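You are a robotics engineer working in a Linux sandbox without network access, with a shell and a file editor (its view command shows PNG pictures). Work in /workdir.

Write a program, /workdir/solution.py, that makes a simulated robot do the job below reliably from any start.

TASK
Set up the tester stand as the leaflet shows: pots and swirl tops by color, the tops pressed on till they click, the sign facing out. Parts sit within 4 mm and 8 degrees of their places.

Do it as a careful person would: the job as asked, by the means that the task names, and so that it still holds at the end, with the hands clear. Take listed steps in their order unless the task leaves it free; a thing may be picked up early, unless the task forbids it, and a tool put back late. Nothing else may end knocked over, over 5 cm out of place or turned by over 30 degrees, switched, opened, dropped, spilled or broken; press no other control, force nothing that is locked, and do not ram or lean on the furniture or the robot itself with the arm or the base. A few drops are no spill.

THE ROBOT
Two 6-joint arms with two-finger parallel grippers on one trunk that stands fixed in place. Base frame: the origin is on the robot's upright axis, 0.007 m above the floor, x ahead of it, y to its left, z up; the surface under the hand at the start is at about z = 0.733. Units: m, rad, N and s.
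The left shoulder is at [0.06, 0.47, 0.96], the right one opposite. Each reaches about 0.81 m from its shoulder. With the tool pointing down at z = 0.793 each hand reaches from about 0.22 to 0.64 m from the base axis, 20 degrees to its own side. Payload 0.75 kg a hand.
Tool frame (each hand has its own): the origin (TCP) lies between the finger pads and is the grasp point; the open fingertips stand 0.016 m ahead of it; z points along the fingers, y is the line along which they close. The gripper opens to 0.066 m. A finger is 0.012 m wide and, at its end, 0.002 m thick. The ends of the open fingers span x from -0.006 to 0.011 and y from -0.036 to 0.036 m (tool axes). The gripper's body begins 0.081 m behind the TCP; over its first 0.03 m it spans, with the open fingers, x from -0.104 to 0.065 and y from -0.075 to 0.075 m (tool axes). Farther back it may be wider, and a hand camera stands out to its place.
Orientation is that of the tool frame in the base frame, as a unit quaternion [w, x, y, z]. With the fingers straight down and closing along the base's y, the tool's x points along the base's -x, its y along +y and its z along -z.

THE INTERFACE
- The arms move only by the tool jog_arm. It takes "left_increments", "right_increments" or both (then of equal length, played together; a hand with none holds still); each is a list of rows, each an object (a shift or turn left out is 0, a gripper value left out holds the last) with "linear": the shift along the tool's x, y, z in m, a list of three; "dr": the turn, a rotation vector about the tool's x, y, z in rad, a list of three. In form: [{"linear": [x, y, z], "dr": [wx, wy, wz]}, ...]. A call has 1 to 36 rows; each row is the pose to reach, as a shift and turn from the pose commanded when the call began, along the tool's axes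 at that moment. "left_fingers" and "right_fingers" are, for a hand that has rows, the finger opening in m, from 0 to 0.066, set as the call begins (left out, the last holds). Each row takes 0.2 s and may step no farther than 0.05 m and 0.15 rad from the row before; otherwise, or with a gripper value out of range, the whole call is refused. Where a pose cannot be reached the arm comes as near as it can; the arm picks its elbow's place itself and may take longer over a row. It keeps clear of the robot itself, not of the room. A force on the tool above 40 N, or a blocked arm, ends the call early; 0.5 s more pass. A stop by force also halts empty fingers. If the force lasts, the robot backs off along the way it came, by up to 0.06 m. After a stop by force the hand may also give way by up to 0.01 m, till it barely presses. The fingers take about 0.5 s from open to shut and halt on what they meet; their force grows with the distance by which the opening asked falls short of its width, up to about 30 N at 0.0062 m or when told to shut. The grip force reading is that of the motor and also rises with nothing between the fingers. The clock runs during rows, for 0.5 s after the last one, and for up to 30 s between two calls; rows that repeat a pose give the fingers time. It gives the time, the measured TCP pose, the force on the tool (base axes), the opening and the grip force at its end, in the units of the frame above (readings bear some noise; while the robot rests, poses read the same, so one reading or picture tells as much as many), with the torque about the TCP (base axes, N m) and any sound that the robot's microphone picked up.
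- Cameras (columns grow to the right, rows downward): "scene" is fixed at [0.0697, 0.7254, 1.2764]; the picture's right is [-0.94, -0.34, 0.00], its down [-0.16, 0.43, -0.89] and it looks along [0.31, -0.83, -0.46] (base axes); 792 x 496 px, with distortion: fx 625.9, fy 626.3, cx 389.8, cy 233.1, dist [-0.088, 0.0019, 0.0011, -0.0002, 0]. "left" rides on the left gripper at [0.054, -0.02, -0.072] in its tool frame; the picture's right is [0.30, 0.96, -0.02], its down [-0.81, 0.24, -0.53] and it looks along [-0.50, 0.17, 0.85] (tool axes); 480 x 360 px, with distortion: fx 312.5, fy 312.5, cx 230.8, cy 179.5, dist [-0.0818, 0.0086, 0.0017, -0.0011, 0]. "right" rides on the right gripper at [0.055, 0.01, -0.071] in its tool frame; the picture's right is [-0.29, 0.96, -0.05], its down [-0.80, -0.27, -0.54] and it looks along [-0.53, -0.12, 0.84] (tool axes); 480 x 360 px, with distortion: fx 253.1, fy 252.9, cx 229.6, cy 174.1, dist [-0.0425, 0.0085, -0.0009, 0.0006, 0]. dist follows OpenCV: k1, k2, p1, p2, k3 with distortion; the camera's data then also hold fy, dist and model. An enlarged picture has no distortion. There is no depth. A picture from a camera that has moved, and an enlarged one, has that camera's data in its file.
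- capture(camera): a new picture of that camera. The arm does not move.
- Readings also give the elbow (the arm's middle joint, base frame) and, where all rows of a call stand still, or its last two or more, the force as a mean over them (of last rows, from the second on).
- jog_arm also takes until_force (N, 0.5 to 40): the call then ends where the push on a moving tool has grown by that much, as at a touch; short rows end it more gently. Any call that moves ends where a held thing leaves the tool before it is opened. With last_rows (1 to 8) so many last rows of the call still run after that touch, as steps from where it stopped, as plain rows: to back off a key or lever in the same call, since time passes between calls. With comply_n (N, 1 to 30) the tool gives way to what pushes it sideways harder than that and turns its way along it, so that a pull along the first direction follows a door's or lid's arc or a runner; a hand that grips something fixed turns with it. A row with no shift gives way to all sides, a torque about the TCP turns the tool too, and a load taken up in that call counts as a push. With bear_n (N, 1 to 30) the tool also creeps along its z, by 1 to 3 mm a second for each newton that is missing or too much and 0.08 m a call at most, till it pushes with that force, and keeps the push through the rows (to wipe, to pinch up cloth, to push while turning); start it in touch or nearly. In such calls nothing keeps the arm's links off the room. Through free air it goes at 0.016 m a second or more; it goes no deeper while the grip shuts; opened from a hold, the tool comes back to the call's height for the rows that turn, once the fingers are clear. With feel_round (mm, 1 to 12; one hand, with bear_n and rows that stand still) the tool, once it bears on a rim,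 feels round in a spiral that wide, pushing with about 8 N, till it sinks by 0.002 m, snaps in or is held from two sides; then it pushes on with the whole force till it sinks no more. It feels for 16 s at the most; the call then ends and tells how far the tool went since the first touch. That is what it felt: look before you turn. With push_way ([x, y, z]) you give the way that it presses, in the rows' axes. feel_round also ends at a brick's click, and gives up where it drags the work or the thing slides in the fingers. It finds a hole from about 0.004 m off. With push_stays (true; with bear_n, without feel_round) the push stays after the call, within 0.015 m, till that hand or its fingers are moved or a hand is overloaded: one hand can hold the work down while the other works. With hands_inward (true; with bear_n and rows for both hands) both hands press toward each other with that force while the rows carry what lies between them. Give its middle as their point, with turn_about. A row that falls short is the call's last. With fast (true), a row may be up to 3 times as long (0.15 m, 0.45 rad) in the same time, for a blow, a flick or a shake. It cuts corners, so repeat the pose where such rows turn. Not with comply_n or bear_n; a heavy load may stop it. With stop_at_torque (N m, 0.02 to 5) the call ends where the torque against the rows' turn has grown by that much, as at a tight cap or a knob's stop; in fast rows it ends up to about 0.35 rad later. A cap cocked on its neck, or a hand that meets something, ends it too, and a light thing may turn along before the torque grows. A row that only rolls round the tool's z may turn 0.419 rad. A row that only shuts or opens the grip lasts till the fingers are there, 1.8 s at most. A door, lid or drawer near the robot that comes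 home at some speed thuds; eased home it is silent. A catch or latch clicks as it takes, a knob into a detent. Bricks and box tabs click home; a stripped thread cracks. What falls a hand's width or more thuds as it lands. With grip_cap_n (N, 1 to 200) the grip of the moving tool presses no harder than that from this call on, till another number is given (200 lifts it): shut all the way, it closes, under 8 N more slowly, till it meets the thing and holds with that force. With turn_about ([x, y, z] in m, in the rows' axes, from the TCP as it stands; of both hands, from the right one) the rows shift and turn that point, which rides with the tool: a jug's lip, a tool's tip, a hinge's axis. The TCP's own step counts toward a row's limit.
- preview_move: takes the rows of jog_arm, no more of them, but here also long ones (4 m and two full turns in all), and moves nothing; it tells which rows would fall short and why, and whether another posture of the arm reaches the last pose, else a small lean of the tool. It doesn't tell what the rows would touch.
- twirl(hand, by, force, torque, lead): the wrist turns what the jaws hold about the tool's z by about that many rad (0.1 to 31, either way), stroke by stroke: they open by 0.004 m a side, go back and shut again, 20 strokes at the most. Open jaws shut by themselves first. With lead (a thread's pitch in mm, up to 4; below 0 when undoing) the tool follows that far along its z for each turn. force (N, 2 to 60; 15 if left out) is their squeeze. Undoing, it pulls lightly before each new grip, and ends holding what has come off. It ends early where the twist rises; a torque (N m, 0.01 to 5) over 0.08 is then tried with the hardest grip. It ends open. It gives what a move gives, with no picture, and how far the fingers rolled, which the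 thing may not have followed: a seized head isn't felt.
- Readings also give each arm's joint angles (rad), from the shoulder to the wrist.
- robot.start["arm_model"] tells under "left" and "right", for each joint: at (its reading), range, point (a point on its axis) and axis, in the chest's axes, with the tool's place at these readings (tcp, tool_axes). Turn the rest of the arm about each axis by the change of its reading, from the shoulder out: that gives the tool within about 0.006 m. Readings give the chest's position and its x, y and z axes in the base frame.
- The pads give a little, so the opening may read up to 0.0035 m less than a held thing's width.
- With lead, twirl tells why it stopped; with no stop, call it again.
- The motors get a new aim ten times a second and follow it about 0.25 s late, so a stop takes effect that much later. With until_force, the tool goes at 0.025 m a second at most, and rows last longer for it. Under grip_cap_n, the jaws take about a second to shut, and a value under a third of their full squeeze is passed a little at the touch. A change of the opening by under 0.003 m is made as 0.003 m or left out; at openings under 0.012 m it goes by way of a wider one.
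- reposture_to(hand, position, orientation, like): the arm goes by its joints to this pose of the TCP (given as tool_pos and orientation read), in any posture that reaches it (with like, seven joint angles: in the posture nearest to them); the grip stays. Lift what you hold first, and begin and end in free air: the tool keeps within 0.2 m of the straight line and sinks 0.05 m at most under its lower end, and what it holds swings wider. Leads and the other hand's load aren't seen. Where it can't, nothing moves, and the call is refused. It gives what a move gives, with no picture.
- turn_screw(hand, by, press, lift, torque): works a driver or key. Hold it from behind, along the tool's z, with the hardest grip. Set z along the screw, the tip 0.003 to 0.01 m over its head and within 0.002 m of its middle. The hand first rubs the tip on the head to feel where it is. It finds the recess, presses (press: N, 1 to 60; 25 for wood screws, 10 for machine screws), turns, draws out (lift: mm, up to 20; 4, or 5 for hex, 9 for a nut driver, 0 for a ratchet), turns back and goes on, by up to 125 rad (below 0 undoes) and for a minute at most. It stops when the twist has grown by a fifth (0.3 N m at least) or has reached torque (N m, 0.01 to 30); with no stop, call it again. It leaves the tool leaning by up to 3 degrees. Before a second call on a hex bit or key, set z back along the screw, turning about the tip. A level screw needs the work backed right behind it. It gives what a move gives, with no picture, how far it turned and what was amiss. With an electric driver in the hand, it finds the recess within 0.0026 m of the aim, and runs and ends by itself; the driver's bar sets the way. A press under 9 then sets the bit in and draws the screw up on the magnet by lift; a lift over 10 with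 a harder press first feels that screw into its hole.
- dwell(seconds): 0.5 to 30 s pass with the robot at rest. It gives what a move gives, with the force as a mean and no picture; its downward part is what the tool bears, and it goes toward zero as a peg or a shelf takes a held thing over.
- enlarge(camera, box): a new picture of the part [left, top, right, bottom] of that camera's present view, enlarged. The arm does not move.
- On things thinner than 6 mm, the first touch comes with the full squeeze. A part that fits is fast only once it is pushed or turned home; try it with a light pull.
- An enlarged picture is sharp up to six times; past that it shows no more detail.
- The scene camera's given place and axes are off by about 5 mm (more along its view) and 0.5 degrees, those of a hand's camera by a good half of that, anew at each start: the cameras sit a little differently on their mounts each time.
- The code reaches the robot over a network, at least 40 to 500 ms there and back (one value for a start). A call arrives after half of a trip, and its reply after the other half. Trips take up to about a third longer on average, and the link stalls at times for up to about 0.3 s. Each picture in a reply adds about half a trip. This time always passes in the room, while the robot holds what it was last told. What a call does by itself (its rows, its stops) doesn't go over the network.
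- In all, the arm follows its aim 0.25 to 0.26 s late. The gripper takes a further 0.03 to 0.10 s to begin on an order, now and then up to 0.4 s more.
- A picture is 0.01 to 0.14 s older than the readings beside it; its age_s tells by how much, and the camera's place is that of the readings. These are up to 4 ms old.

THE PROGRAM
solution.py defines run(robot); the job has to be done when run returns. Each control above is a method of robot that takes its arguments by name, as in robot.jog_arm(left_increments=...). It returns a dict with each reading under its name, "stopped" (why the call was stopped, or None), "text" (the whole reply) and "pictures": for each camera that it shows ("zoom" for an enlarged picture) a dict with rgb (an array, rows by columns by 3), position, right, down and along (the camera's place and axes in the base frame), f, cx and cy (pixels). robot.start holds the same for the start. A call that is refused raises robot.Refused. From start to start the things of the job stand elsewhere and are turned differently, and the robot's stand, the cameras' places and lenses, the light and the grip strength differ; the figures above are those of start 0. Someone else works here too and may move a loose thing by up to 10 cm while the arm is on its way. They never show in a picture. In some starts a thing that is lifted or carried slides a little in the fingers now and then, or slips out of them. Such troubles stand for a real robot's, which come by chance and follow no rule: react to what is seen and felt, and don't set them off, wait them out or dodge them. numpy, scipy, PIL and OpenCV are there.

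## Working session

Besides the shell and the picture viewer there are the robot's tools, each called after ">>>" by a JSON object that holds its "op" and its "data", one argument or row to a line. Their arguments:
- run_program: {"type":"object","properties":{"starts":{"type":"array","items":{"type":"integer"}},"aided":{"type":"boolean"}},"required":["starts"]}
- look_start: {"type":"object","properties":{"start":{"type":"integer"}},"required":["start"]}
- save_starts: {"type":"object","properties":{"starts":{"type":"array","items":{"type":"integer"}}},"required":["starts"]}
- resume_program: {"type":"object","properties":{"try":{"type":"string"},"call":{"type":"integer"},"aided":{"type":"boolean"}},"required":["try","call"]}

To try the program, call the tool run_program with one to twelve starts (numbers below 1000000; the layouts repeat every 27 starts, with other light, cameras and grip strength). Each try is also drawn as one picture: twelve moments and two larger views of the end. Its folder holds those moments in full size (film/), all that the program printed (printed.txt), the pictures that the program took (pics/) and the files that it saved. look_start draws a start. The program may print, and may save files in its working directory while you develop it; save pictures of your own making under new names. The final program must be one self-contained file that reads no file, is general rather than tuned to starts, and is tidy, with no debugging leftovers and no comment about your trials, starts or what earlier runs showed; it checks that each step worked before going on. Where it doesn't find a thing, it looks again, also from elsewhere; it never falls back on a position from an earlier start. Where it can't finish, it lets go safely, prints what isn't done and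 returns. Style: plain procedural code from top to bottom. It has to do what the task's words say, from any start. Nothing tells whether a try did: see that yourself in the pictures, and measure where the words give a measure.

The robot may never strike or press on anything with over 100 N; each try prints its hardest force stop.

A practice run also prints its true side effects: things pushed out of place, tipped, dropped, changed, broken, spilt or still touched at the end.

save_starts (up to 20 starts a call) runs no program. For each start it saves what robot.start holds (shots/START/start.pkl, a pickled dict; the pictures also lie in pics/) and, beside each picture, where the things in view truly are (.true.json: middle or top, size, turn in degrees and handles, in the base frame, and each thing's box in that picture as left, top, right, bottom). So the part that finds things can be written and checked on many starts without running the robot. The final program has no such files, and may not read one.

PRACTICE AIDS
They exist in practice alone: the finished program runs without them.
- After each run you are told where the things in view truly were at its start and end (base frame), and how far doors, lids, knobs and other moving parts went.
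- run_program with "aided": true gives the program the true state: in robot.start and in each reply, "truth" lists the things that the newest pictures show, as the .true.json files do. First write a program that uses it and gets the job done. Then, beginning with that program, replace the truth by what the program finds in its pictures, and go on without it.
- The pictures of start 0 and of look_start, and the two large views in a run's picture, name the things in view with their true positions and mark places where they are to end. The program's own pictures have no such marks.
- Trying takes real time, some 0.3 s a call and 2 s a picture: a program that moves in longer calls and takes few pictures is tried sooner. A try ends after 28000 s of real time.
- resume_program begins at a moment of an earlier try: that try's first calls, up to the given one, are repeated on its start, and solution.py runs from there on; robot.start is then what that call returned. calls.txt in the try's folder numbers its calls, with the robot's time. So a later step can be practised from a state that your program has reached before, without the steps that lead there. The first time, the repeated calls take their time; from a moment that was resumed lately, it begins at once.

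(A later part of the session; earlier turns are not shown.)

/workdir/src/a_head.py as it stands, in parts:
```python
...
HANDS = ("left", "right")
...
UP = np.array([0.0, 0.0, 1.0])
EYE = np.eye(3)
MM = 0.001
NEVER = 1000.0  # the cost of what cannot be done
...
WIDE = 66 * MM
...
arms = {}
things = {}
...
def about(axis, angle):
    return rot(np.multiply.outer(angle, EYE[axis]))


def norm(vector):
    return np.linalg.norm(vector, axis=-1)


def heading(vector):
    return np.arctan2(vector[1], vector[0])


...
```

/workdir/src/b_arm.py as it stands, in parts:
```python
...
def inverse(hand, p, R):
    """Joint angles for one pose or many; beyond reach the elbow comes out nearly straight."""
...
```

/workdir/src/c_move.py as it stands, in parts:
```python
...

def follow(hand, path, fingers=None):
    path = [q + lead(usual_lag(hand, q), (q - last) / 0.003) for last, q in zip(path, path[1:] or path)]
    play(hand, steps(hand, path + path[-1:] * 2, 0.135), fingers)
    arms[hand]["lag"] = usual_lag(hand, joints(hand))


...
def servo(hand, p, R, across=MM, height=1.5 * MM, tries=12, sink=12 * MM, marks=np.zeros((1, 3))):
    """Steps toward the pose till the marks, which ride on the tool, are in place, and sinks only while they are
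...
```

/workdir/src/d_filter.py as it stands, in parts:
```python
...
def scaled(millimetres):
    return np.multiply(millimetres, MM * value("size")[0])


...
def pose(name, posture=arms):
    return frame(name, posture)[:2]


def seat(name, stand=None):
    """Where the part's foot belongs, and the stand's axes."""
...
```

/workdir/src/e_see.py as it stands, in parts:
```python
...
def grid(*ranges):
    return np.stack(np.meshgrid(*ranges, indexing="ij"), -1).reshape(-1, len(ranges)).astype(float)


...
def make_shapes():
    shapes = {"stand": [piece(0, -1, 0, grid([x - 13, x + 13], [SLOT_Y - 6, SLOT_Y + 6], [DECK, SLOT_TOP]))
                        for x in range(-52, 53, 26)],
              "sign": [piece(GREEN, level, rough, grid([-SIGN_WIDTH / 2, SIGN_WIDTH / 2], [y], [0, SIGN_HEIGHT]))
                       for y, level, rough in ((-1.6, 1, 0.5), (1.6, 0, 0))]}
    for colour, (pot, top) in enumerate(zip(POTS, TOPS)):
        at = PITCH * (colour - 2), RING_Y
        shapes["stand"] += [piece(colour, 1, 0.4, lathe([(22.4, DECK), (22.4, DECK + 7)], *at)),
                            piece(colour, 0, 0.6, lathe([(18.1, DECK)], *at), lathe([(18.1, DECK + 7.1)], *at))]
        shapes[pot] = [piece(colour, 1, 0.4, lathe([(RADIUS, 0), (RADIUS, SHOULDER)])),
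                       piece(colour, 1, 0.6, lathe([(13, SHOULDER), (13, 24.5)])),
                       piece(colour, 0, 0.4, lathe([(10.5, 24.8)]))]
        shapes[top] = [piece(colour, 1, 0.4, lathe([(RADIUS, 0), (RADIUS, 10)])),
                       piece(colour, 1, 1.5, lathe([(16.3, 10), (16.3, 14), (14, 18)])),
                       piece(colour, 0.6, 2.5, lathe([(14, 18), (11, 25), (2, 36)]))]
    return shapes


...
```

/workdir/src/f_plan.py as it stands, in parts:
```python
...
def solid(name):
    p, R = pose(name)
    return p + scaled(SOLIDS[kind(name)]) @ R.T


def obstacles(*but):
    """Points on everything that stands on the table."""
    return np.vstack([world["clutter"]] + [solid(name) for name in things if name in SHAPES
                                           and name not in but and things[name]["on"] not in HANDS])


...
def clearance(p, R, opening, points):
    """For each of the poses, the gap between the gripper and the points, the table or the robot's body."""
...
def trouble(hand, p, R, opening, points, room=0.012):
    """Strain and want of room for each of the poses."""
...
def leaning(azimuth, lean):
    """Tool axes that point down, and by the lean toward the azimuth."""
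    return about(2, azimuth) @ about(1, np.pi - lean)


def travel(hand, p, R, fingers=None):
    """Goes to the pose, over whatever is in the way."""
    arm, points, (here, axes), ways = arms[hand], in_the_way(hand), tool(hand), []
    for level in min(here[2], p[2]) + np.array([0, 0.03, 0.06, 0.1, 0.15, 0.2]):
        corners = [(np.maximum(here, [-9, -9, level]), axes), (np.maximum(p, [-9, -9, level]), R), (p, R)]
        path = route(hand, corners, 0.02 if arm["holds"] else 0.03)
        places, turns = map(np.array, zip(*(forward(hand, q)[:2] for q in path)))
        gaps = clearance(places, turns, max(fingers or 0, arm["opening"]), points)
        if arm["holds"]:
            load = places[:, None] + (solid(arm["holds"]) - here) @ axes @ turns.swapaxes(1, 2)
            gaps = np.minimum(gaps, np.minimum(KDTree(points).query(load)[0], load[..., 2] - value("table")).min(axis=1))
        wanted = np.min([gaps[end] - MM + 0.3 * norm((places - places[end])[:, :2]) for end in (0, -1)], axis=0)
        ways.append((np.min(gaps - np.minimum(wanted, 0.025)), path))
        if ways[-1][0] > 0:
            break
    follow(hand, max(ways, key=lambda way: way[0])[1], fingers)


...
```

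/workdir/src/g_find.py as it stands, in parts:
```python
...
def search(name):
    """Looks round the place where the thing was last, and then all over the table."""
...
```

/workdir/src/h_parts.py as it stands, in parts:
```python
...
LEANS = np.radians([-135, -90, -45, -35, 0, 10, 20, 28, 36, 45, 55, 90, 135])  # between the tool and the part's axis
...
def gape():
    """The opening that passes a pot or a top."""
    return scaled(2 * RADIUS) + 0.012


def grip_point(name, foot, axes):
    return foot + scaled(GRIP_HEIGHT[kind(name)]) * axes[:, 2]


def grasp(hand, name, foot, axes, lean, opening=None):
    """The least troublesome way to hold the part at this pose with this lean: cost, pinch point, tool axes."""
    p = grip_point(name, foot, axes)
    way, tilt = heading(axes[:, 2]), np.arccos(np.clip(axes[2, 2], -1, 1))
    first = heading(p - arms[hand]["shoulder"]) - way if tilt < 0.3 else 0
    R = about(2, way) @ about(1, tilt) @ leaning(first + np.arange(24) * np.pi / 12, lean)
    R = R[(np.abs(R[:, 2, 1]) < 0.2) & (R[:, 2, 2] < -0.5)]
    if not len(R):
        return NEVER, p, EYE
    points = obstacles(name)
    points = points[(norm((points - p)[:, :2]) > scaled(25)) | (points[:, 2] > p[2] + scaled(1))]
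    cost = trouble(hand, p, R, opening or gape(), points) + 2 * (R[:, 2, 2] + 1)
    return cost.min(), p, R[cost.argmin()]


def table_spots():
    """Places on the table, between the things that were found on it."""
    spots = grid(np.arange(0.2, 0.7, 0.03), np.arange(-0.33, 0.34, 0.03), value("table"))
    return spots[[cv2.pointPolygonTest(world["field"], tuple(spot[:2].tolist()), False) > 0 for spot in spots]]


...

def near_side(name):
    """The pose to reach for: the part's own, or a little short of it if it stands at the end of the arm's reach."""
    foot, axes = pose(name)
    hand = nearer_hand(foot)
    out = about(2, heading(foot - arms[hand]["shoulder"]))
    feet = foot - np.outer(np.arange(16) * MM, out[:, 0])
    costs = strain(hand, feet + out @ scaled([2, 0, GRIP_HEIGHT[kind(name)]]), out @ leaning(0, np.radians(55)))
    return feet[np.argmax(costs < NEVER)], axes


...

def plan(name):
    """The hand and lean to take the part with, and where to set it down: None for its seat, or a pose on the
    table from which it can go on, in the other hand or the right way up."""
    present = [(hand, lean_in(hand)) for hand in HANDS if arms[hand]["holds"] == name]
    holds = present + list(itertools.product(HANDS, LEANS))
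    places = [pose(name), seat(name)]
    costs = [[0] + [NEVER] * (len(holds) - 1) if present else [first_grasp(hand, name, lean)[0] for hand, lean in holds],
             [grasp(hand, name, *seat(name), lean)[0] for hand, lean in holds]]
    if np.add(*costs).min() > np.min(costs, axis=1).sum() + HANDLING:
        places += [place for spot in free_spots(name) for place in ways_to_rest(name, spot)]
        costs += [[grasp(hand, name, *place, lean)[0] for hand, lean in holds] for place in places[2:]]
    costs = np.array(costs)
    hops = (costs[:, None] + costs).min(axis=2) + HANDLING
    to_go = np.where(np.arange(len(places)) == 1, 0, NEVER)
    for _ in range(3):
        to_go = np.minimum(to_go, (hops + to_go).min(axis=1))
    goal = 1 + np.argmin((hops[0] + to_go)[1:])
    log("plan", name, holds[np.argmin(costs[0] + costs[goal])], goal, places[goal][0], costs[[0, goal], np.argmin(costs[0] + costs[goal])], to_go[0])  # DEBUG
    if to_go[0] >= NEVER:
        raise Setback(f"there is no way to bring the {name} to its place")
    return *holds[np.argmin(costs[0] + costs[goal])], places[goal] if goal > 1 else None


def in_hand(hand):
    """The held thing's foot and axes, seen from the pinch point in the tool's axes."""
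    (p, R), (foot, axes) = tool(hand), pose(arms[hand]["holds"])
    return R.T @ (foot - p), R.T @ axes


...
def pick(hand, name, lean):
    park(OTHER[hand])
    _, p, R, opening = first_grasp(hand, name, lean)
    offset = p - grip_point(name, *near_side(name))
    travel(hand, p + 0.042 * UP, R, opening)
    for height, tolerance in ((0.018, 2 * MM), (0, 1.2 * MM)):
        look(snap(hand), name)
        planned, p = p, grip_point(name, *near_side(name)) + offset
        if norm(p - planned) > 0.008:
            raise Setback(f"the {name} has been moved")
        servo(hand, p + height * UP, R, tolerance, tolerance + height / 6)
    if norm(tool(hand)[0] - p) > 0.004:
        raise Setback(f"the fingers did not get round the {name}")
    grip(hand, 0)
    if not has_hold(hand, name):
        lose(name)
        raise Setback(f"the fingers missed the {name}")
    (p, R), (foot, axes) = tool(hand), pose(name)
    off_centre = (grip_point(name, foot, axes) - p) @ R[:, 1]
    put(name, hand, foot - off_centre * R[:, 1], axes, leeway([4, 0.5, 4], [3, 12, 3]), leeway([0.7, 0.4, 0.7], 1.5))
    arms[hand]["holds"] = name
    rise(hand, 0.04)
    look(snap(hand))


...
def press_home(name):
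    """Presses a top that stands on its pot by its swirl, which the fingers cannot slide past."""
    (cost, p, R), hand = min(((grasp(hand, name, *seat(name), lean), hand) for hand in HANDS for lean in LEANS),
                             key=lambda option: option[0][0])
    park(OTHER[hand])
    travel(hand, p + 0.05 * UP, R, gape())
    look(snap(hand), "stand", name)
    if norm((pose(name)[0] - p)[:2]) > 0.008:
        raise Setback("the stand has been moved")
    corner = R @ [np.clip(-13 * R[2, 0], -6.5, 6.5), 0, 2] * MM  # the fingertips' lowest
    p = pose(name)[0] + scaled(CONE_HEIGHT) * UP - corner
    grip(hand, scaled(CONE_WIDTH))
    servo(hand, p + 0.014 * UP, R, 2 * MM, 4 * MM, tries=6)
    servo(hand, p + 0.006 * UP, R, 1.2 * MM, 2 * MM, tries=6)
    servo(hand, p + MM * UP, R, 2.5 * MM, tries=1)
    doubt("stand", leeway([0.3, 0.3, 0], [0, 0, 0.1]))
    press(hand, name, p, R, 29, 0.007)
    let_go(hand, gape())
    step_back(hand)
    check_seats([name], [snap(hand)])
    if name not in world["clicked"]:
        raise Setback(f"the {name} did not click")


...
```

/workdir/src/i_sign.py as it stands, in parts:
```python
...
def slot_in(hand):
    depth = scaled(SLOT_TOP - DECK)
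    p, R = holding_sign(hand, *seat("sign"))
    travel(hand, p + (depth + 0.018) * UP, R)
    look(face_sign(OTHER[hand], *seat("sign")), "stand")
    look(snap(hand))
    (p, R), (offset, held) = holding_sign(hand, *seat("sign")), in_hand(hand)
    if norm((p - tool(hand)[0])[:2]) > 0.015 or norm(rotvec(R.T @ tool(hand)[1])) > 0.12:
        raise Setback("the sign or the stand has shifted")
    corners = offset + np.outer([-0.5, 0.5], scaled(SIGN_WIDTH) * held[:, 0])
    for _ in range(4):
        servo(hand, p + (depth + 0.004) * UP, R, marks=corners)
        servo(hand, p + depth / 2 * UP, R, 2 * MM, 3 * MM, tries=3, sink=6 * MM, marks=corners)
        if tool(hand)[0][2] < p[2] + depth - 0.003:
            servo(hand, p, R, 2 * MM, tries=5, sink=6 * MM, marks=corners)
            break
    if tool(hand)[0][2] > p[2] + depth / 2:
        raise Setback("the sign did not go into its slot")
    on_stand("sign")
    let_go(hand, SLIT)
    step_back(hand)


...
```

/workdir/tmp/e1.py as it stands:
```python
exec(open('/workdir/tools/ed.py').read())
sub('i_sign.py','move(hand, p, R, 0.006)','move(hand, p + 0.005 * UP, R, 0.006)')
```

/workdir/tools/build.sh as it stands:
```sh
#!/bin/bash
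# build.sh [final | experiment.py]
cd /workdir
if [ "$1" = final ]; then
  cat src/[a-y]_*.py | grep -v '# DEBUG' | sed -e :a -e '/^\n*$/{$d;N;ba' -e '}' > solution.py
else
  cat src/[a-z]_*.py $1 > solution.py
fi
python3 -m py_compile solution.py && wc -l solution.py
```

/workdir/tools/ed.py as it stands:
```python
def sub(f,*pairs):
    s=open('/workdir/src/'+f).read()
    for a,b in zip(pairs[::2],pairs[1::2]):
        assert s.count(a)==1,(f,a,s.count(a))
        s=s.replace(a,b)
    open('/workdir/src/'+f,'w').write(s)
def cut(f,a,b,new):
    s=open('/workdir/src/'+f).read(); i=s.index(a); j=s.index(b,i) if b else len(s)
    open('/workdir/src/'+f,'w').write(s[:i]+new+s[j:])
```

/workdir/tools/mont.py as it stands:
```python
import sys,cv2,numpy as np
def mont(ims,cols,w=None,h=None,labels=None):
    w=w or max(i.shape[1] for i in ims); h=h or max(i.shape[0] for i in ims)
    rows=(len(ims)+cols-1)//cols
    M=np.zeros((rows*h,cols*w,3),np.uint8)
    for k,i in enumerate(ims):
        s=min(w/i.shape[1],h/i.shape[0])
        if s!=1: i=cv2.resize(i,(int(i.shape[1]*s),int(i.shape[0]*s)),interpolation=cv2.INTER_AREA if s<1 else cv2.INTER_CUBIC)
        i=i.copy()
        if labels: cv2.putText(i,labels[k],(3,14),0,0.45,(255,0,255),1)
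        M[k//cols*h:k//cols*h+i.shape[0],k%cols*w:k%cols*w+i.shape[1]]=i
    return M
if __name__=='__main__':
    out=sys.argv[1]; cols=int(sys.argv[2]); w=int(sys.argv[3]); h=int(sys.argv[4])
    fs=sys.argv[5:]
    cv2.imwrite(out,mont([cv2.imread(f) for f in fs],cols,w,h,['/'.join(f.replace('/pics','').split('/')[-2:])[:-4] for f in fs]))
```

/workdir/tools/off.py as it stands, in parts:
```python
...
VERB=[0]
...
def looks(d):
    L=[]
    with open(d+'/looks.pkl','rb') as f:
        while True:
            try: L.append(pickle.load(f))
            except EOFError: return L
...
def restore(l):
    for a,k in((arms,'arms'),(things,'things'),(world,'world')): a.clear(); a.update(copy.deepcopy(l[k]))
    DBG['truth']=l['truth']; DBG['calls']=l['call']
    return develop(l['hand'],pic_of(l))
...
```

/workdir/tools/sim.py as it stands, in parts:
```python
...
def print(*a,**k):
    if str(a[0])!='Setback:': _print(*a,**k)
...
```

```bash
cd /workdir && python3 - <<'E'
exec(open('tools/ed.py').read())
cut('h_parts.py','def grasp(','def table_spots','''def grasp(hand, name, foot, axes, lean, short=0, aside=0):
    """The least troublesome way to hold the part at this pose with this lean: cost, pinch point, tool axes."""
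    middle = grip_point(name, foot, axes)
    way, tilt = heading(axes[:, 2]), np.arccos(np.clip(axes[2, 2], -1, 1))
    first = heading(middle - arms[hand]["shoulder"]) - way if tilt < 0.3 else 0
    R = about(2, way) @ about(1, tilt) @ leaning(first + np.radians(np.arange(0, 360, 5 if aside else 15)), lean)
    R = R[(np.abs(R[:, 2, 1]) < 0.2) & (R[:, 2, 2] < -0.5)]
    if not len(R):
        return NEVER, middle, EYE
    p = middle + aside * R[:, :, 1] - short * np.cross(R[:, :, 1], UP)
    points = obstacles(name)
    points = points[(norm((points - middle)[:, :2]) > scaled(25)) | (points[:, 2] > middle[2] + scaled(1))]
    cost = trouble(hand, p, R, WIDE if aside else gape(), points) + 2 * (R[:, 2, 2] + 1)
    return cost.min(), p[cost.argmin()], R[cost.argmin()]


def first_grasp(hand, name, lean):
    """The grasp that takes the part up, and its opening. At the end of its reach the hand stops a little short of
    the middle. Where it lacks room it comes down aside, with wide open fingers that draw the part in."""
    best = *grasp(hand, name, *pose(name), lean), gape()
    for short, aside in grid(range(0, 15, 2), [0, -11, 11])[1:]:
        extra = short + 0.1 * short ** 2 + 5 * bool(aside)
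        if extra < best[0] and pose(name)[1][2, 2] > 0.95:
            cost, p, R = grasp(hand, name, *pose(name), lean, short * MM, aside * MM)
            if cost + extra < best[0]:
                best = cost + extra, p, R, WIDE if aside else gape()
    return best


''')
cut('h_parts.py','def near_side(','def plan(','')
sub('h_parts.py','offset = p - grip_point(name, *near_side(name))','offset = p - grip_point(name, *pose(name))',
 'grip_point(name, *near_side(name)) + offset','grip_point(name, *pose(name)) + offset')
sub('c_move.py','def follow(hand, path, fingers=None):','def follow(hand, path, fingers=None, slowly=False):',
 'path + path[-1:] * 2, 0.135)','path + path[-1:] * 2, 0.04 if slowly else 0.135)')
sub('f_plan.py','''        ways.append((np.min(gaps - np.minimum(wanted, 0.025)), path))
''','''        ways.append((np.min(gaps - np.minimum(wanted, 0.025)), gaps.min(), path))
''','''    follow(hand, max(ways, key=lambda way: way[0])[1], fingers)
''','''    _, gap, path = max(ways, key=lambda way: way[0])
    follow(hand, path, fingers, gap < 0.012)
''')
E
cat > tmp/g63.py <<'E'
exec(open('/workdir/tools/off.py').read())
for d,c in (('032_start63',199),('033_start90',215)):
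    L={l['call']:l for l in looks('runs/'+d)}; restore(L[c]); VERB[0]=1
    t=time.time(); plan('green top'); print(time.time()-t)
    c,p,R,o=first_grasp('right','green top',LEANS[-3]); print(c,p,o,clearance(p,R[None],o,solid('sign')),inverse('right',p,R),(p-grip_point('green top',*pose('green top')))@R)
E
python3 tmp/g63.py;  grep -n "" runs/033_start83/out.txt | sed -n '/plan sign/,$p' | grep -v " pull " | cut -c1-160 | head -40
```

```text
plan green top ('right', np.float64(0.9599310885968813)) 1 [0.518 0.097 0.795] [15.175  6.397] 25.572060720337312
2.5313401222229004
15.174609991504258 [ 0.697 -0.101  0.755] 0.066 [0.006] [ 0.608  1.406  0.614 -1.002  0.349  1.186] [ 0.001  0.011 -0.002]
plan green top ('right', np.float64(0.9599310885968813)) 27 [ 0.32  -0.09   0.747] [15.093  1.684] 25.540236443742284
2.6859512329101562
15.092813322366101 [ 0.698 -0.1    0.755] 0.066 [0.006] [ 0.609  1.411  0.601 -0.984  0.353  1.167] [ 0.001  0.011 -0.002]
174:[550 #384] plan sign 24 [('right', 42, 18, 3)] take 25.7 rest 1.0
175:[555 #386] servo ok 1 [-0.7  2.1  2. ] turn [ 0.4 -0.8  0.2] F [ 2.3 -0.1  2. ]
176:[557 #388] servo ok 2 [-1.1 -1.2 -0.6] turn [ 0.4 -0.7 -0.6] F [ 2.4 -0.2  1.2]
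185:[567 #397] plan sign 0 [('right', 42, 18, 3)] take 0.0 rest 1.0
186:[567 #397] deeper 3.9129777666135808 [ 0.606 -0.25   0.829] [ 0.65  -0.246  0.898]
187:[572 #399] deeper [ 4.3 -1.4 14.5] [-0.2 -0.7 12.3]
188:[574 #400] deeper [ 0.1  0.4 14.7] [0.7 0.7 0.6] 0.0077
189:[575 #401] servo ok 1 [1.7 0.  0.1] turn [ 0.   0.2 -0.1] F [-5.3 -1.5 -0.4]
190:[589 #408] pinch on sign [True, True] [41.328 -1.105 81.243] 20.0 sign err[2.1, -2.7, -1.9] tilt 33.3/33 yaw-0.1
191:[594 #409] plan sign 0 [('right', 42, 18, 3)] take 0.0 rest 1.0
192:[600 #412] look stand err[1.9, -3.0, -0.7] tilt 0.0/0 yaw-0.6 True 0.93 chi2; []
193:[600 #413] look ['stand']
194:[607 #419] servo ok 6 [0.7 0.6 0.2] turn [ 0.2 -0.2  0. ] F [ 1.2  1.5 -0.8]
195:[610 #422] servo FAILED 3 [-1.2 -1.2 -8.7] turn [-0.1  0.2  0.1] F [-0.8 -1.5  8.2]
196:[619 #430] servo ok 8 [-0.5  0.1  1.1] turn [ 0.2  0.  -0.1] F [1.2 0.5 2. ]
197:[622 #433] servo FAILED 3 [-1.8 -1.2 -7.9] turn [ 0.1  0.1 -0. ] F [-3.1 -4.  10.7]
198:[626 #437] servo ok 4 [-0.6 -0.6 -0.1] turn [-0.3  0.1 -0. ] F [ 5.9  6.7 -0.1]
199:[629 #440] servo FAILED 3 [-3.2 -1.5 -7.5] turn [-0.4  0.6  0.1] F [ 0.8 -1.  12.3]
200:[631 #441] servo ok 1 [0.4 0.1 0. ] turn [-0.3  0.2 -0.1] F [4.8 6.3 0.2]
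201:[634 #444] servo FAILED 3 [-0.1 -2.4 -7.2] turn [-0.2  0.3 -0.1] F [-3.7  0.  17.1]
202:[634 #444] SETBACK sign the sign did not go into its slot
203:[652 #454] pinch on sign [True, True] [41.531 -1.513 82.266] 28.0 sign err[2.1, -2.5, -2.2] tilt 39.2/39 yaw-0.1
204:[657 #455] plan sign 0 [('right', 42, 35, 3)] take 0.0 rest 1.2
205:[664 #458] look stand err[1.9, -3.1, -0.8] tilt 0.0/0 yaw-0.5 True 0.93 chi1; ['sign']
206:[664 #459] look ['stand']
207:[666 #460] servo ok 1 [-0.3 -0.5 -0.8] turn [ 0.4 -0.4  0.4] F [0.4 0.5 0.2]
208:[668 #463] servo FAILED 3 [-1.9 -2.9 -8.5] turn [-0.2  0.2  0. ] F [1.3 2.6 9.3]
209:[682 #475] servo FAILED 12 [-1.1  0.   0.4] turn [ 0.1  0.2 -0.3] F [ 1.5  0.8 -1.7]
210:[684 #477] servo ok 2 [ 0.7  1.1 -3. ] turn [ 0.3 -0.2 -0.1] F [-0.7 -2.9  1. ]
211:[686 #480] servo ok 3 [0.7 1.5 0.5] turn [ 0.4 -0.5  0.1] F [-3.7 -5.7  2.3]
212:[697 #486] check True sign err[1.3, -3.6, -1.5] tilt 0.1/0 yaw-0.7 True 0.83 off[ 0.4  0.1 -0.1]; blue top err[2.5, -2.0, -0.8] tilt 0.0/0 True 0.89 off[0.1
```

```bash
cd /workdir && cat > tmp/bias.py <<'E'
exec(open('/workdir/tools/off.py').read())
import re
rows=[]
for d in sorted(glob.glob('runs/02[5689]_*'))+sorted(glob.glob('runs/03*')):
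    try: T=open(d+'/out.txt').read().splitlines()
    except: continue
    k=[i for i,l in enumerate(T) if 'check' in l and ' sign err' in l]
    if not k: continue
    l=T[k[0]-1]
    if 'servo' not in l: continue
    call=int(re.search(r'#(\d+)',l).group(1)); e=np.array([float(x) for x in re.findall(r'\[([^\]]*)\]',l)[1].split()])
    try: L=[x for x in looks(d) if x['call']<call]
    except: continue
    restore(L[-1]); hand=things['sign']['on']
    if hand not in HANDS: continue
    off,held=in_hand(hand); ax=seat('sign')[1]
    way=np.sign(held[1,1])
    pin=(-off@held)[1]*1000; foot=off[1]*way*1000
    print(d[5:],hand[0],int(way),'pinch y %.1f foot y in tool %.1f'%(pin,foot),'seated err',np.round(e@ax,1),'misses',sum('did not go' in x for x in T))
    rows.append([pin,foot,(e@ax)[1]])
rows=np.array(rows); print(rows.mean(0),rows.std(0),np.corrcoef(rows.T), (rows[:,1]+rows[:,2]).mean(),(rows[:,1]+rows[:,2]).std())
E
python3 tmp/bias.py | cut -c1-130 | tail -45
```

```text
025_start27 r -1 pinch y -1.0 foot y in tool 1.2 seated err [ 0.3 -0.1 -0.2] misses 0
025_start33 r -1 pinch y -0.5 foot y in tool 0.8 seated err [-0.1 -0.4 -1.2] misses 0
025_start36 l 1 pinch y -0.9 foot y in tool 0.8 seated err [-0.3  0.3 -2. ] misses 0
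025_start37 r -1 pinch y -0.9 foot y in tool 1.0 seated err [ 0.3 -0.5 -0.6] misses 0
025_start38 l -1 pinch y -0.7 foot y in tool 1.0 seated err [-0.  -0.4 -1. ] misses 0
025_start40 r -1 pinch y -0.5 foot y in tool 0.6 seated err [ 0.7  0.3 -1.1] misses 0
026_start28 r -1 pinch y -1.2 foot y in tool 1.4 seated err [-0.8 -0.7 -0.5] misses 0
026_start29 r -1 pinch y -0.5 foot y in tool 0.9 seated err [ 0.3 -0.9 -0.8] misses 0
026_start30 l 1 pinch y -0.8 foot y in tool 0.7 seated err [-0.6 -0.  -1.8] misses 0
026_start31 l -1 pinch y -0.5 foot y in tool 0.9 seated err [ 0.3 -0.7 -1.3] misses 0
026_start32 r 1 pinch y -1.0 foot y in tool 1.1 seated err [ 0.2 -0.6 -0.1] misses 0
026_start34 r 1 pinch y -0.7 foot y in tool 0.7 seated err [-0.2 -0.1 -0.4] misses 0
026_start35 l 1 pinch y -0.4 foot y in tool 0.9 seated err [-0.8 -0.3 -0.6] misses 0
026_start39 r -1 pinch y -1.2 foot y in tool 1.3 seated err [1.3 0.5 0.1] misses 0
032_start54 r -1 pinch y -1.1 foot y in tool 1.0 seated err [-0.5 -1.   0.5] misses 0
032_start56 r -1 pinch y -0.6 foot y in tool 0.8 seated err [ 0.3 -1.  -1.3] misses 0
032_start57 l 1 pinch y -0.1 foot y in tool 0.5 seated err [ 0.1  2.1 -3. ] misses 2
032_start60 r -1 pinch y -0.8 foot y in tool 0.7 seated err [-0.5  0.3 -0.3] misses 0
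032_start66 r 1 pinch y -1.0 foot y in tool 1.0 seated err [-0.4  0.1 -0.3] misses 0
032_start67 r -1 pinch y -0.4 foot y in tool 0.7 seated err [ 0.4 -0.1 -0.9] misses 0
033_start57 l 1 pinch y 0.2 foot y in tool 0.2 seated err [-0.5 -0.3 -1. ] misses 0
033_start63 l 1 pinch y -0.9 foot y in tool 0.8 seated err [ 0.1 -1.6 -1.3] misses 0
033_start64 r -1 pinch y -1.4 foot y in tool 1.1 seated err [-0.5 -0.6 -0.5] misses 0
033_start82 r -1 pinch y -0.9 foot y in tool 1.1 seated err [-0.2 -0.1 -1.2] misses 0
033_start83 r -1 pinch y -0.9 foot y in tool 1.6 seated err [-1.1 -1.2  0.5] misses 1
[-0.743  0.921 -0.28 ] [0.357 0.288 0.706] [[ 1.    -0.754  0.276]
 [-0.754  1.    -0.36 ]
 [ 0.276 -0.36   1.   ]] 0.6406089685944002 0.6595523336497947
```

```bash
cd /workdir && python3 - <<'E'
exec(open('tools/ed.py').read())
sub('e_see.py','((-1.6, 1, 0.5), (1.6, 0, 0))','((-0.8, 1, 0.5), (1.6, 0, 0))')
sub('i_sign.py','''    for _ in range(4):
        servo(hand, p + (depth + 0.004) * UP, R, marks=corners)
        servo(hand, p + depth / 2 * UP, R, 2 * MM, 3 * MM, tries=3, sink=6 * MM, marks=corners)
''','''    inward = R @ held[:, 1] * np.sign(R @ held[:, 1] @ (arms[hand]["shoulder"] - p))
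    for across in np.outer([0, 1.2, -1.2, 0], inward * MM):
        servo(hand, p + across + (depth + 0.004) * UP, R, marks=corners)
        servo(hand, p + across + depth / 2 * UP, R, 2 * MM, 3 * MM, tries=3, sink=4 * MM, marks=corners)
''')
E
tools/build.sh
```

```text
1760 solution.py
```

>>> {"op": "run_program", "data": {
  "starts": [90,83,117,86,88,89],
  "aided": true
}}

```text
start 90: the program ran to its end; ended at 679 s after 440 calls; force stops 0; side effects: none; picture: runs/034_start90/film.png
truly, at the start (base frame, m): tester stand middle [0.461, 0.071, 0.771], turned 33.0 degrees; red tester pot middle [0.525, -0.285, 0.761], turned -27.0 degrees; orange tester pot middle [0.505, -0.215, 0.761], turned -14.0 degrees; yellow tester pot middle [0.344, -0.16, 0.761], turned 120.0 degrees; green tester pot middle [0.341, 0.296, 0.761], turned -54.0 degrees; blue tester pot middle [0.575, 0.287, 0.761], turned -172.0 degrees; tester sign middle [0.641, -0.265, 0.809], turned -90.0 degrees; red swirl top middle [0.574, 0.432, 0.767], turned -88.0 degrees; orange swirl top middle [0.41, 0.368, 0.767], turned -81.0 degrees; yellow swirl top middle [0.413, 0.258, 0.767], turned -80.0 degrees; green swirl top middle [0.7, -0.111, 0.767], turned -71.0 degrees; blue swirl top middle [0.412, -0.197, 0.767], turned 109.0 degrees; glue stick pack middle [0.523, -0.425, 0.794], turned -91.0 degrees; shelf divider middle [0.405, -0.463, 0.776], turned -92.0 degrees
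truly, at the end (base frame, m): tester stand middle [0.461, 0.071, 0.771], turned 33.0 degrees; red tester pot middle [0.365, -0.002, 0.788], turned 11.0 degrees; orange tester pot middle [0.415, 0.03, 0.788], turned 6.0 degrees; green tester pot middle [0.515, 0.097, 0.788], turned -1.0 degrees; blue tester pot middle [0.565, 0.13, 0.788], turned -172.0 degrees; tester sign middle [0.438, 0.106, 0.829], turned 33.0 degrees; red swirl top middle [0.365, -0.002, 0.815], turned -92.0 degrees; orange swirl top middle [0.415, 0.03, 0.815], turned -129.0 degrees; yellow swirl top middle [0.465, 0.064, 0.815], turned -62.0 degrees; green swirl top middle [0.515, 0.097, 0.815], turned -20.0 degrees; blue swirl top middle [0.565, 0.13, 0.815], turned -145.0 degrees; shelf divider middle [0.405, -0.463, 0.776], turned -92.0 degrees; shelf divider middle [0.404, -0.501, 0.776], turned -92.0 degrees; shelf divider middle [0.351, -0.55, 0.774], turned -85.0 degrees; tape pack middle [0.487, -0.531, 0.786], turned -116.0 degrees; glue stick pack middle [0.523, -0.425, 0.794], turned -91.0 degrees
The tester stand is set up.

start 83: the program ran to its end; ended at 575 s after 379 calls; force stops 0; side effects: none; picture: runs/034_start83/film.png
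truly, at the start (base frame, m): tester stand middle [0.486, 0.054, 0.77], turned -161.0 degrees; red tester pot middle [0.565, 0.224, 0.761], turned 18.0 degrees; orange tester pot middle [0.644, -0.112, 0.761], turned -151.0 degrees; yellow tester pot middle [0.447, 0.168, 0.761], turned -171.0 degrees; green tester pot middle [0.575, -0.206, 0.761], turned 105.0 degrees; blue tester pot middle [0.352, -0.128, 0.761], turned 74.0 degrees; tester sign middle [0.69, -0.189, 0.807], turned -80.0 degrees; red swirl top middle [0.306, 0.256, 0.766], turned 135.0 degrees; orange swirl top middle [0.415, -0.27, 0.766], turned -89.0 degrees; yellow swirl top middle [0.341, 0.176, 0.766], turned 43.0 degrees; green swirl top middle [0.469, -0.084, 0.766], turned -139.0 degrees; blue swirl top middle [0.384, 0.281, 0.766], turned 28.0 degrees; glue stick pack middle [0.587, -0.387, 0.792], turned -55.0 degrees; shelf divider middle [0.51, -0.428, 0.778], turned -80.0 degrees
truly, at the end (base frame, m): tester stand middle [0.486, 0.054, 0.77], turned -161.0 degrees; red tester pot middle [0.595, 0.1, 0.787], turned -23.0 degrees; orange tester pot middle [0.539, 0.081, 0.787], turned -99.0 degrees; yellow tester pot middle [0.483, 0.062, 0.787], turned -162.0 degrees; green tester pot middle [0.427, 0.042, 0.787], turned 132.0 degrees; blue tester pot middle [0.372, 0.024, 0.787], turned 86.0 degrees; tester sign middle [0.501, 0.011, 0.828], turned -161.0 degrees; red swirl top middle [0.595, 0.1, 0.813], turned -101.0 degrees; orange swirl top middle [0.539, 0.081, 0.813], turned -63.0 degrees; yellow swirl top middle [0.483, 0.062, 0.813], turned 61.0 degrees; green swirl top middle [0.427, 0.042, 0.813], turned -128.0 degrees; blue swirl top middle [0.372, 0.024,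 0.813], turned 54.0 degrees; shelf divider middle [0.51, -0.428, 0.778], turned -80.0 degrees; shelf divider middle [0.525, -0.51, 0.778], turned -80.0 degrees; shelf divider middle [0.55, -0.462, 0.778], turned -79.0 degrees; glue stick pack middle [0.587, -0.387, 0.792], turned -55.0 degrees
The tester stand is set up.

start 117: the program ran to its end; ended at 686 s after 404 calls; force stops 0; side effects: none; picture: runs/034_start117/film.png
truly, at the start (base frame, m): tester stand middle [0.461, 0.071, 0.771], turned 33.0 degrees; red tester pot middle [0.525, -0.285, 0.761], turned -27.0 degrees; orange tester pot middle [0.505, -0.215, 0.761], turned -14.0 degrees; yellow tester pot middle [0.344, -0.16, 0.761], turned 120.0 degrees; green tester pot middle [0.341, 0.296, 0.761], turned -54.0 degrees; blue tester pot middle [0.575, 0.287, 0.761], turned -172.0 degrees; tester sign middle [0.641, -0.265, 0.809], turned -90.0 degrees; red swirl top middle [0.574, 0.432, 0.767], turned -88.0 degrees; orange swirl top middle [0.41, 0.368, 0.767], turned -81.0 degrees; yellow swirl top middle [0.413, 0.258, 0.767], turned -80.0 degrees; green swirl top middle [0.7, -0.111, 0.767], turned -71.0 degrees; blue swirl top middle [0.412, -0.197, 0.767], turned 109.0 degrees
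truly, at the end (base frame, m): tester stand middle [0.461, 0.071, 0.771], turned 33.0 degrees; yellow tester pot middle [0.466, 0.063, 0.788], turned -23.0 degrees; green tester pot middle [0.515, 0.096, 0.788], turned -5.0 degrees; blue tester pot middle [0.566, 0.129, 0.788], turned -173.0 degrees; tester sign middle [0.439, 0.106, 0.829], turned 33.0 degrees; red swirl top middle [0.365, -0.001, 0.815], turned -95.0 degrees; orange swirl top middle [0.415, 0.03, 0.815], turned -120.0 degrees; yellow swirl top middle [0.466, 0.063, 0.815], turned -58.0 degrees; green swirl top middle [0.515, 0.096, 0.815], turned 89.0 degrees; blue swirl top middle [0.566, 0.129, 0.815], turned -156.0 degrees; shelf divider middle [0.405, -0.463, 0.776], turned -92.0 degrees; shelf divider middle [0.404, -0.501, 0.776], turned -92.0 degrees; shelf divider middle [0.351, -0.55, 0.774], turned -85.0 degrees; tape pack middle [0.487, -0.531, 0.786], turned -116.0 degrees; glue stick pack middle [0.523, -0.425, 0.794], turned -91.0 degrees; chalk box middle [0.569, -0.498, 0.794], turned -75.0 degrees
The tester stand is set up.

start 86: the program ran to its end; ended at 563 s after 349 calls; force stops 0; side effects: none; picture: runs/034_start86/film.png
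truly, at the start (base frame, m): tester stand middle [0.425, -0.028, 0.752], turned 5.0 degrees; red tester pot middle [0.501, -0.225, 0.743], turned -159.0 degrees; orange tester pot middle [0.421, 0.13, 0.743], turned -48.0 degrees; yellow tester pot middle [0.482, 0.164, 0.743], turned -120.0 degrees; green tester pot middle [0.599, 0.114, 0.743], turned -88.0 degrees; blue tester pot middle [0.334, 0.164, 0.743], turned 67.0 degrees; tester sign middle [0.685, -0.34, 0.787], turned -90.0 degrees; red swirl top middle [0.649, -0.235, 0.748], turned 152.0 degrees; orange swirl top middle [0.409, -0.151, 0.748], turned -126.0 degrees; yellow swirl top middle [0.427, -0.339, 0.748], turned 61.0 degrees; green swirl top middle [0.485, -0.34, 0.748], turned -59.0 degrees; blue swirl top middle [0.446, 0.271, 0.748], turned -58.0 degrees
truly, at the end (base frame, m): tester stand middle [0.425, -0.028, 0.752], turned 5.0 degrees; red tester pot middle [0.316, -0.046, 0.768], turned -145.0 degrees; orange tester pot middle [0.371, -0.04, 0.768], turned -52.0 degrees; yellow tester pot middle [0.426, -0.035, 0.768], turned -153.0 degrees; green tester pot middle [0.481, -0.03, 0.768], turned -114.0 degrees; blue tester pot middle [0.536, -0.025, 0.768], turned 32.0 degrees; tester sign middle [0.421, 0.013, 0.806], turned 5.0 degrees; red swirl top middle [0.316, -0.046, 0.793], turned -137.0 degrees; orange swirl top middle [0.371, -0.04, 0.793], turned -139.0 degrees; blue swirl top middle [0.536, -0.025, 0.793], turned 164.0 degrees; shelf divider middle [0.466, -0.545, 0.76], turned -90.0 degrees; glue stick pack middle [0.536, -0.47, 0.774], turned -77.0 degrees; shelf divider middle [0.466, -0.584, 0.76], turned -90.0 degrees; shelf divider middle [0.466, -0.624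, 0.76], turned -90.0 degrees; tape pack middle [0.604, -0.608, 0.769], turned -122.0 degrees; crayon box middle [0.682, -0.476, 0.778], turned -154.0 degrees
The tester stand is set up.

start 88: the program ran to its end; ended at 542 s after 379 calls; force stops 0; side effects: none; picture: runs/034_start88/film.png
truly, at the start (base frame, m): tester stand middle [0.507, -0.071, 0.769], turned 7.0 degrees; red tester pot middle [0.572, 0.084, 0.759], turned -123.0 degrees; orange tester pot middle [0.353, 0.175, 0.759], turned 134.0 degrees; yellow tester pot middle [0.64, 0.326, 0.759], turned 115.0 degrees; green tester pot middle [0.445, -0.293, 0.759], turned 50.0 degrees; blue tester pot middle [0.489, -0.409, 0.759], turned -96.0 degrees; tester sign middle [0.739, -0.336, 0.805], turned -82.0 degrees; red swirl top middle [0.347, 0.062, 0.765], turned 83.0 degrees; orange swirl top middle [0.657, -0.24, 0.765], turned -162.0 degrees; yellow swirl top middle [0.556, -0.211, 0.765], turned 49.0 degrees; green swirl top middle [0.5, -0.279, 0.765], turned 74.0 degrees; blue swirl top middle [0.438, 0.02, 0.765], turned 11.0 degrees; leaflet middle [0.789, -0.011, 0.873], turned -74.0 degrees
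truly, at the end (base frame, m): tester stand middle [0.507, -0.071, 0.769], turned 7.0 degrees; red tester pot middle [0.395, -0.093, 0.785], turned -144.0 degrees; orange tester pot middle [0.451, -0.087, 0.785], turned 23.0 degrees; yellow tester pot middle [0.508, -0.079, 0.785], turned 53.0 degrees; blue tester pot middle [0.622, -0.065, 0.785], turned -80.0 degrees; tester sign middle [0.501, -0.032, 0.824], turned 7.0 degrees; red swirl top middle [0.395, -0.093, 0.81], turned 70.0 degrees; orange swirl top middle [0.451, -0.087, 0.81], turned -141.0 degrees; yellow swirl top middle [0.508, -0.079, 0.81], turned 70.0 degrees; blue swirl top middle [0.622, -0.065, 0.81], turned 39.0 degrees; shelf divider middle [0.551, -0.571, 0.776], turned -82.0 degrees; shelf divider middle [0.556, -0.61, 0.776], turned -82.0 degrees; glue stick pack middle [0.623, -0.51, 0.793], turned -83.0 degrees; shelf divider middle [0.568, -0.659, 0.776], turned -83.0 degrees
The tester stand is set up.

start 89: the program ran to its end; ended at 668 s after 406 calls; force stops 0; side effects: none; picture: runs/034_start89/film.png
truly, at the start (base frame, m): tester stand middle [0.542, 0.015, 0.766], turned -2.0 degrees; red tester pot middle [0.333, 0.352, 0.757], turned -80.0 degrees; orange tester pot middle [0.503, 0.328, 0.757], turned -149.0 degrees; yellow tester pot middle [0.609, 0.331, 0.757], turned 153.0 degrees; green tester pot middle [0.343, -0.073, 0.757], turned -147.0 degrees; blue tester pot middle [0.478, -0.225, 0.757], turned 123.0 degrees; tester sign middle [0.665, -0.244, 0.803], turned -97.0 degrees; red swirl top middle [0.592, -0.192, 0.762], turned 89.0 degrees; orange swirl top middle [0.521, 0.174, 0.762], turned 17.0 degrees; yellow swirl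 top middle [0.425, -0.114, 0.762], turned -167.0 degrees; green swirl top middle [0.425, -0.182, 0.762], turned 11.0 degrees; blue swirl top middle [0.593, 0.111, 0.762], turned -50.0 degrees; glue stick pack middle [0.517, -0.387, 0.792], turned -89.0 degrees; shelf divider middle [0.42, -0.435, 0.774], turned -97.0 degrees; shelf divider middle [0.431, -0.477, 0.774], turned -98.0 degrees
truly, at the end (base frame, m): tester stand middle [0.522, -0.027, 0.766], turned -3.0 degrees; red tester pot middle [0.406, -0.03, 0.783], turned 172.0 degrees; orange tester pot middle [0.464, -0.032, 0.783], turned -151.0 degrees; yellow tester pot middle [0.521, -0.035, 0.783], turned 78.0 degrees; green tester pot middle [0.579, -0.037, 0.783], turned 165.0 degrees; blue tester pot middle [0.637, -0.04, 0.783], turned 149.0 degrees; tester sign middle [0.524, 0.014, 0.822], turned -3.0 degrees; red swirl top middle [0.406, -0.03, 0.808], turned 98.0 degrees; orange swirl top middle [0.464, -0.032, 0.808], turned -2.0 degrees; yellow swirl top middle [0.521, -0.035, 0.808], turned -178.0 degrees; green swirl top middle [0.579, -0.037, 0.808], turned -108.0 degrees; blue swirl top middle [0.637, -0.04, 0.808], turned -40.0 degrees; shelf divider middle [0.42, -0.435, 0.774], turned -97.0 degrees; shelf divider middle [0.411, -0.515, 0.774], turned -97.0 degrees; shelf divider middle [0.431, -0.477, 0.774], turned -98.0 degrees; glue stick pack middle [0.517, -0.387, 0.792], turned -89.0 degrees
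Setback: the blue pot is not where it was
The tester stand is set up.
```

```bash
cd /workdir && cat tools/build.sh; tools/build.sh final; cat src/d_filter.py; python3 -m pyflakes solution.py 2>&1 | head; grep -n -i "debug\|log(\|note(\|open(\|start [0-9]\|trial" solution.py | head; awk 'length>130' solution.py | wc -l; python3 - <<'E'
import ast,re
s=open('solution.py').read(); t=ast.parse(s)
names=[n.name for n in t.body if isinstance(n,ast.FunctionDef)]+[x.id for n in t.body if isinstance(n,ast.Assign) for tg in n.targets for x in ast.walk(tg) if isinstance(x,ast.Name)]
print([n for n in names if len(re.findall(r'\b'+n+r'\b',s))<2])
for f in t.body:
    if isinstance(f,ast.FunctionDef):
        st={x.id for x in ast.walk(f) if isinstance(x,ast.Name) and isinstance(x.ctx,ast.Store)}|{a.arg for a in f.args.args}
        ld={x.id for x in ast.walk(f) if isinstance(x,ast.Name) and isinstance(x.ctx,ast.Load)}
        if st-ld-{'_'}: print(f.name,st-ld-{'_'})
print(sorted(set(re.findall(r'world\["([^"]+)"\]',s))))
E
grep -c "" solution.py; for d in runs/034_*; do echo $d $(grep -c "servo FAILED" $d/out.txt) $(grep "pinch on" $d/out.txt | sed 's/.*\] \[\([^]]*\)\].*/\1;/' | cut -c1-30); done
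```

```text
#!/bin/bash
# build.sh [final | experiment.py]
cd /workdir
if [ "$1" = final ]; then
  cat src/[a-y]_*.py | grep -v '# DEBUG' | sed -e :a -e '/^\n*$/{$d;N;ba' -e '}' > solution.py
else
  cat src/[a-z]_*.py $1 > solution.py
fi
python3 -m py_compile solution.py && wc -l solution.py
1687 solution.py
# ---------------------------------------------------------------- what is known, and how well

def value(name):
    return world["mean"][world["slots"][name]]


def scaled(millimetres):
    return np.multiply(millimetres, MM * value("size")[0])


def believe(name, mean, spread):
    """Starts the estimate of a group of states afresh."""
    if name not in world["slots"]:
        world["slots"][name] = slice(len(world["mean"]), len(world["mean"]) + len(spread))
        world.update(mean=np.pad(world["mean"], (0, len(spread))), cov=np.pad(world["cov"], (0, len(spread))))
    slot = world["slots"][name]
    world["mean"][slot] = mean
    world["cov"][slot] = world["cov"][:, slot] = 0
    doubt(name, spread)


def doubt(name, spread):
    slot = world["slots"][name]
    world["cov"][slot, slot] += np.diag(np.square(spread))


def leeway(millimetres, degrees):
    return np.r_[np.ones(3) * millimetres * MM, np.ones(3) * np.radians(degrees)]


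def put(name, on, p, R, slack, spread=None):
    """The thing now rides on another. It is known to within the spread, and may get moved by the slack."""
    p0, R0 = pose(on)
    things[name] = {"on": on, "axes": R0.T @ R, "slack": slack}
    believe(name, np.r_[R0.T @ (p - p0), 0, 0, 0], slack if spread is None else spread)


def frame(name, posture):
    """Place and axes in the base frame, and the twist that a unit of each state gives them."""
    twist = np.zeros((6, len(world["mean"])))
    if name == "table":
        twist[2, world["slots"][name]] = 1
        return value(name) * UP, EYE, twist
    if name in HANDS:
        p, R, points, axes = forward(name, posture[name]["reading"] + value(name + " joints"))
        twist[:, world["slots"][name + " joints"]] = np.c_[np.cross(points, axes), axes].T
        return p, R, twist
    p, R, twist = frame(things[name]["on"], posture)
    p = p + R @ value(name)[:3]
    twist[:, world["slots"][name]] = np.block([[R, np.cross(p, R.T).T], [0 * R, R]])
    return p, R @ rot(value(name)[3:]) @ things[name]["axes"], twist


def pose(name, posture=arms):
    return frame(name, posture)[:2]


def seat(name, stand=None):
    """Where the part's foot belongs, and the stand's axes."""
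    p, R = stand or pose("stand")
    if name == "sign":
        return p + R @ scaled([0, SLOT_Y, DECK]), R
    along = PITCH * (COLOURS.index(name.split()[0]) - 2)
    return p + R @ scaled([along, RING_Y, DECK + SHOULDER * (name in TOPS)]), R


def set_up(robot):
    for record in (arms, things, world):
        record.clear()
    world.update(robot=robot, mean=np.zeros(0), cov=np.zeros((0, 0)), slots={}, clutter=np.zeros((0, 3)),
                 lost={}, searches=[], clicked=set(), pulls=0, drags=0)
    believe("table", 0.74, [0.012])
    believe("size", 1, [0.05])
    for hand in HANDS:
        set_up_arm(robot.start, hand)
        believe(hand + " joints", 0, np.radians([0.6, 0.5, 0.6, 1.5, 1.2, 2.8]))
        p, R = tool(hand)
        lens, axes = camera_pose(robot.start["pictures"][hand])
        arms[hand]["mount"] = R.T @ (lens - p), R.T @ axes
        put(hand + " fingers", hand, p - R @ PINCH, R, leeway(0.3, 0))
        put(hand + " bracket", hand, lens, axes, leeway(2.5, 0.25))
        put(hand + " camera", hand + " bracket", lens, axes, leeway(0.2, 0.06))


python3.13: No module named pyflakes
3
[]
press_home {'cost'}
['clicked', 'clutter', 'cov', 'drags', 'field', 'first views', 'home', 'lost', 'mean', 'pulls', 'robot', 'searches', 'slots']
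1687
runs/034_start117 2 42.144 0.179 84.081; -43.324 -0.791 77.851;
runs/034_start83 1 42.271 -0.593 83.304;
runs/034_start86 1 -2.153 -1.207 85.065;
runs/034_start88 3 -3.683 -0.178 84.467;
runs/034_start89 5 42.519 -0.036 79.165; -42.483 0.194 80.486;
runs/034_start90 7 45.736 0.115 84.521; -43.13 -0.746 79.014;
```

```bash
cd /workdir && python3 - <<'E'
exec(open('tools/ed.py').read())
sub('h_parts.py','''    (cost, p, R), hand = min(((grasp(hand, name, *seat(name), lean), hand) for hand in HANDS for lean in LEANS),
                             key=lambda option: option[0][0])
''','''    _, p, R, hand = min(((*grasp(hand, name, *seat(name), lean), hand) for hand in HANDS for lean in LEANS),
                        key=lambda option: option[0])
''')
E
tools/build.sh final; awk 'length>130' solution.py; cp solution.py tmp/final_v1.py
```

```text
1687 solution.py
                lying = [*about(2, np.arange(12) * np.pi / 6) @ about(1, TOPPLED[kind(each)])] + [about(1, np.pi)] * (each in POTS)
        strange = cv2.morphologyEx(np.uint8((view["tints"][:DARK].max(axis=0) > 0.15) & ~known), cv2.MORPH_CLOSE, np.ones((11, 11)))
            near = norm([there[0], foot + pull] - home).max() < 0.045 and there[1][:, 0] @ home_axes[:, 0] > np.cos(np.radians(20))
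```

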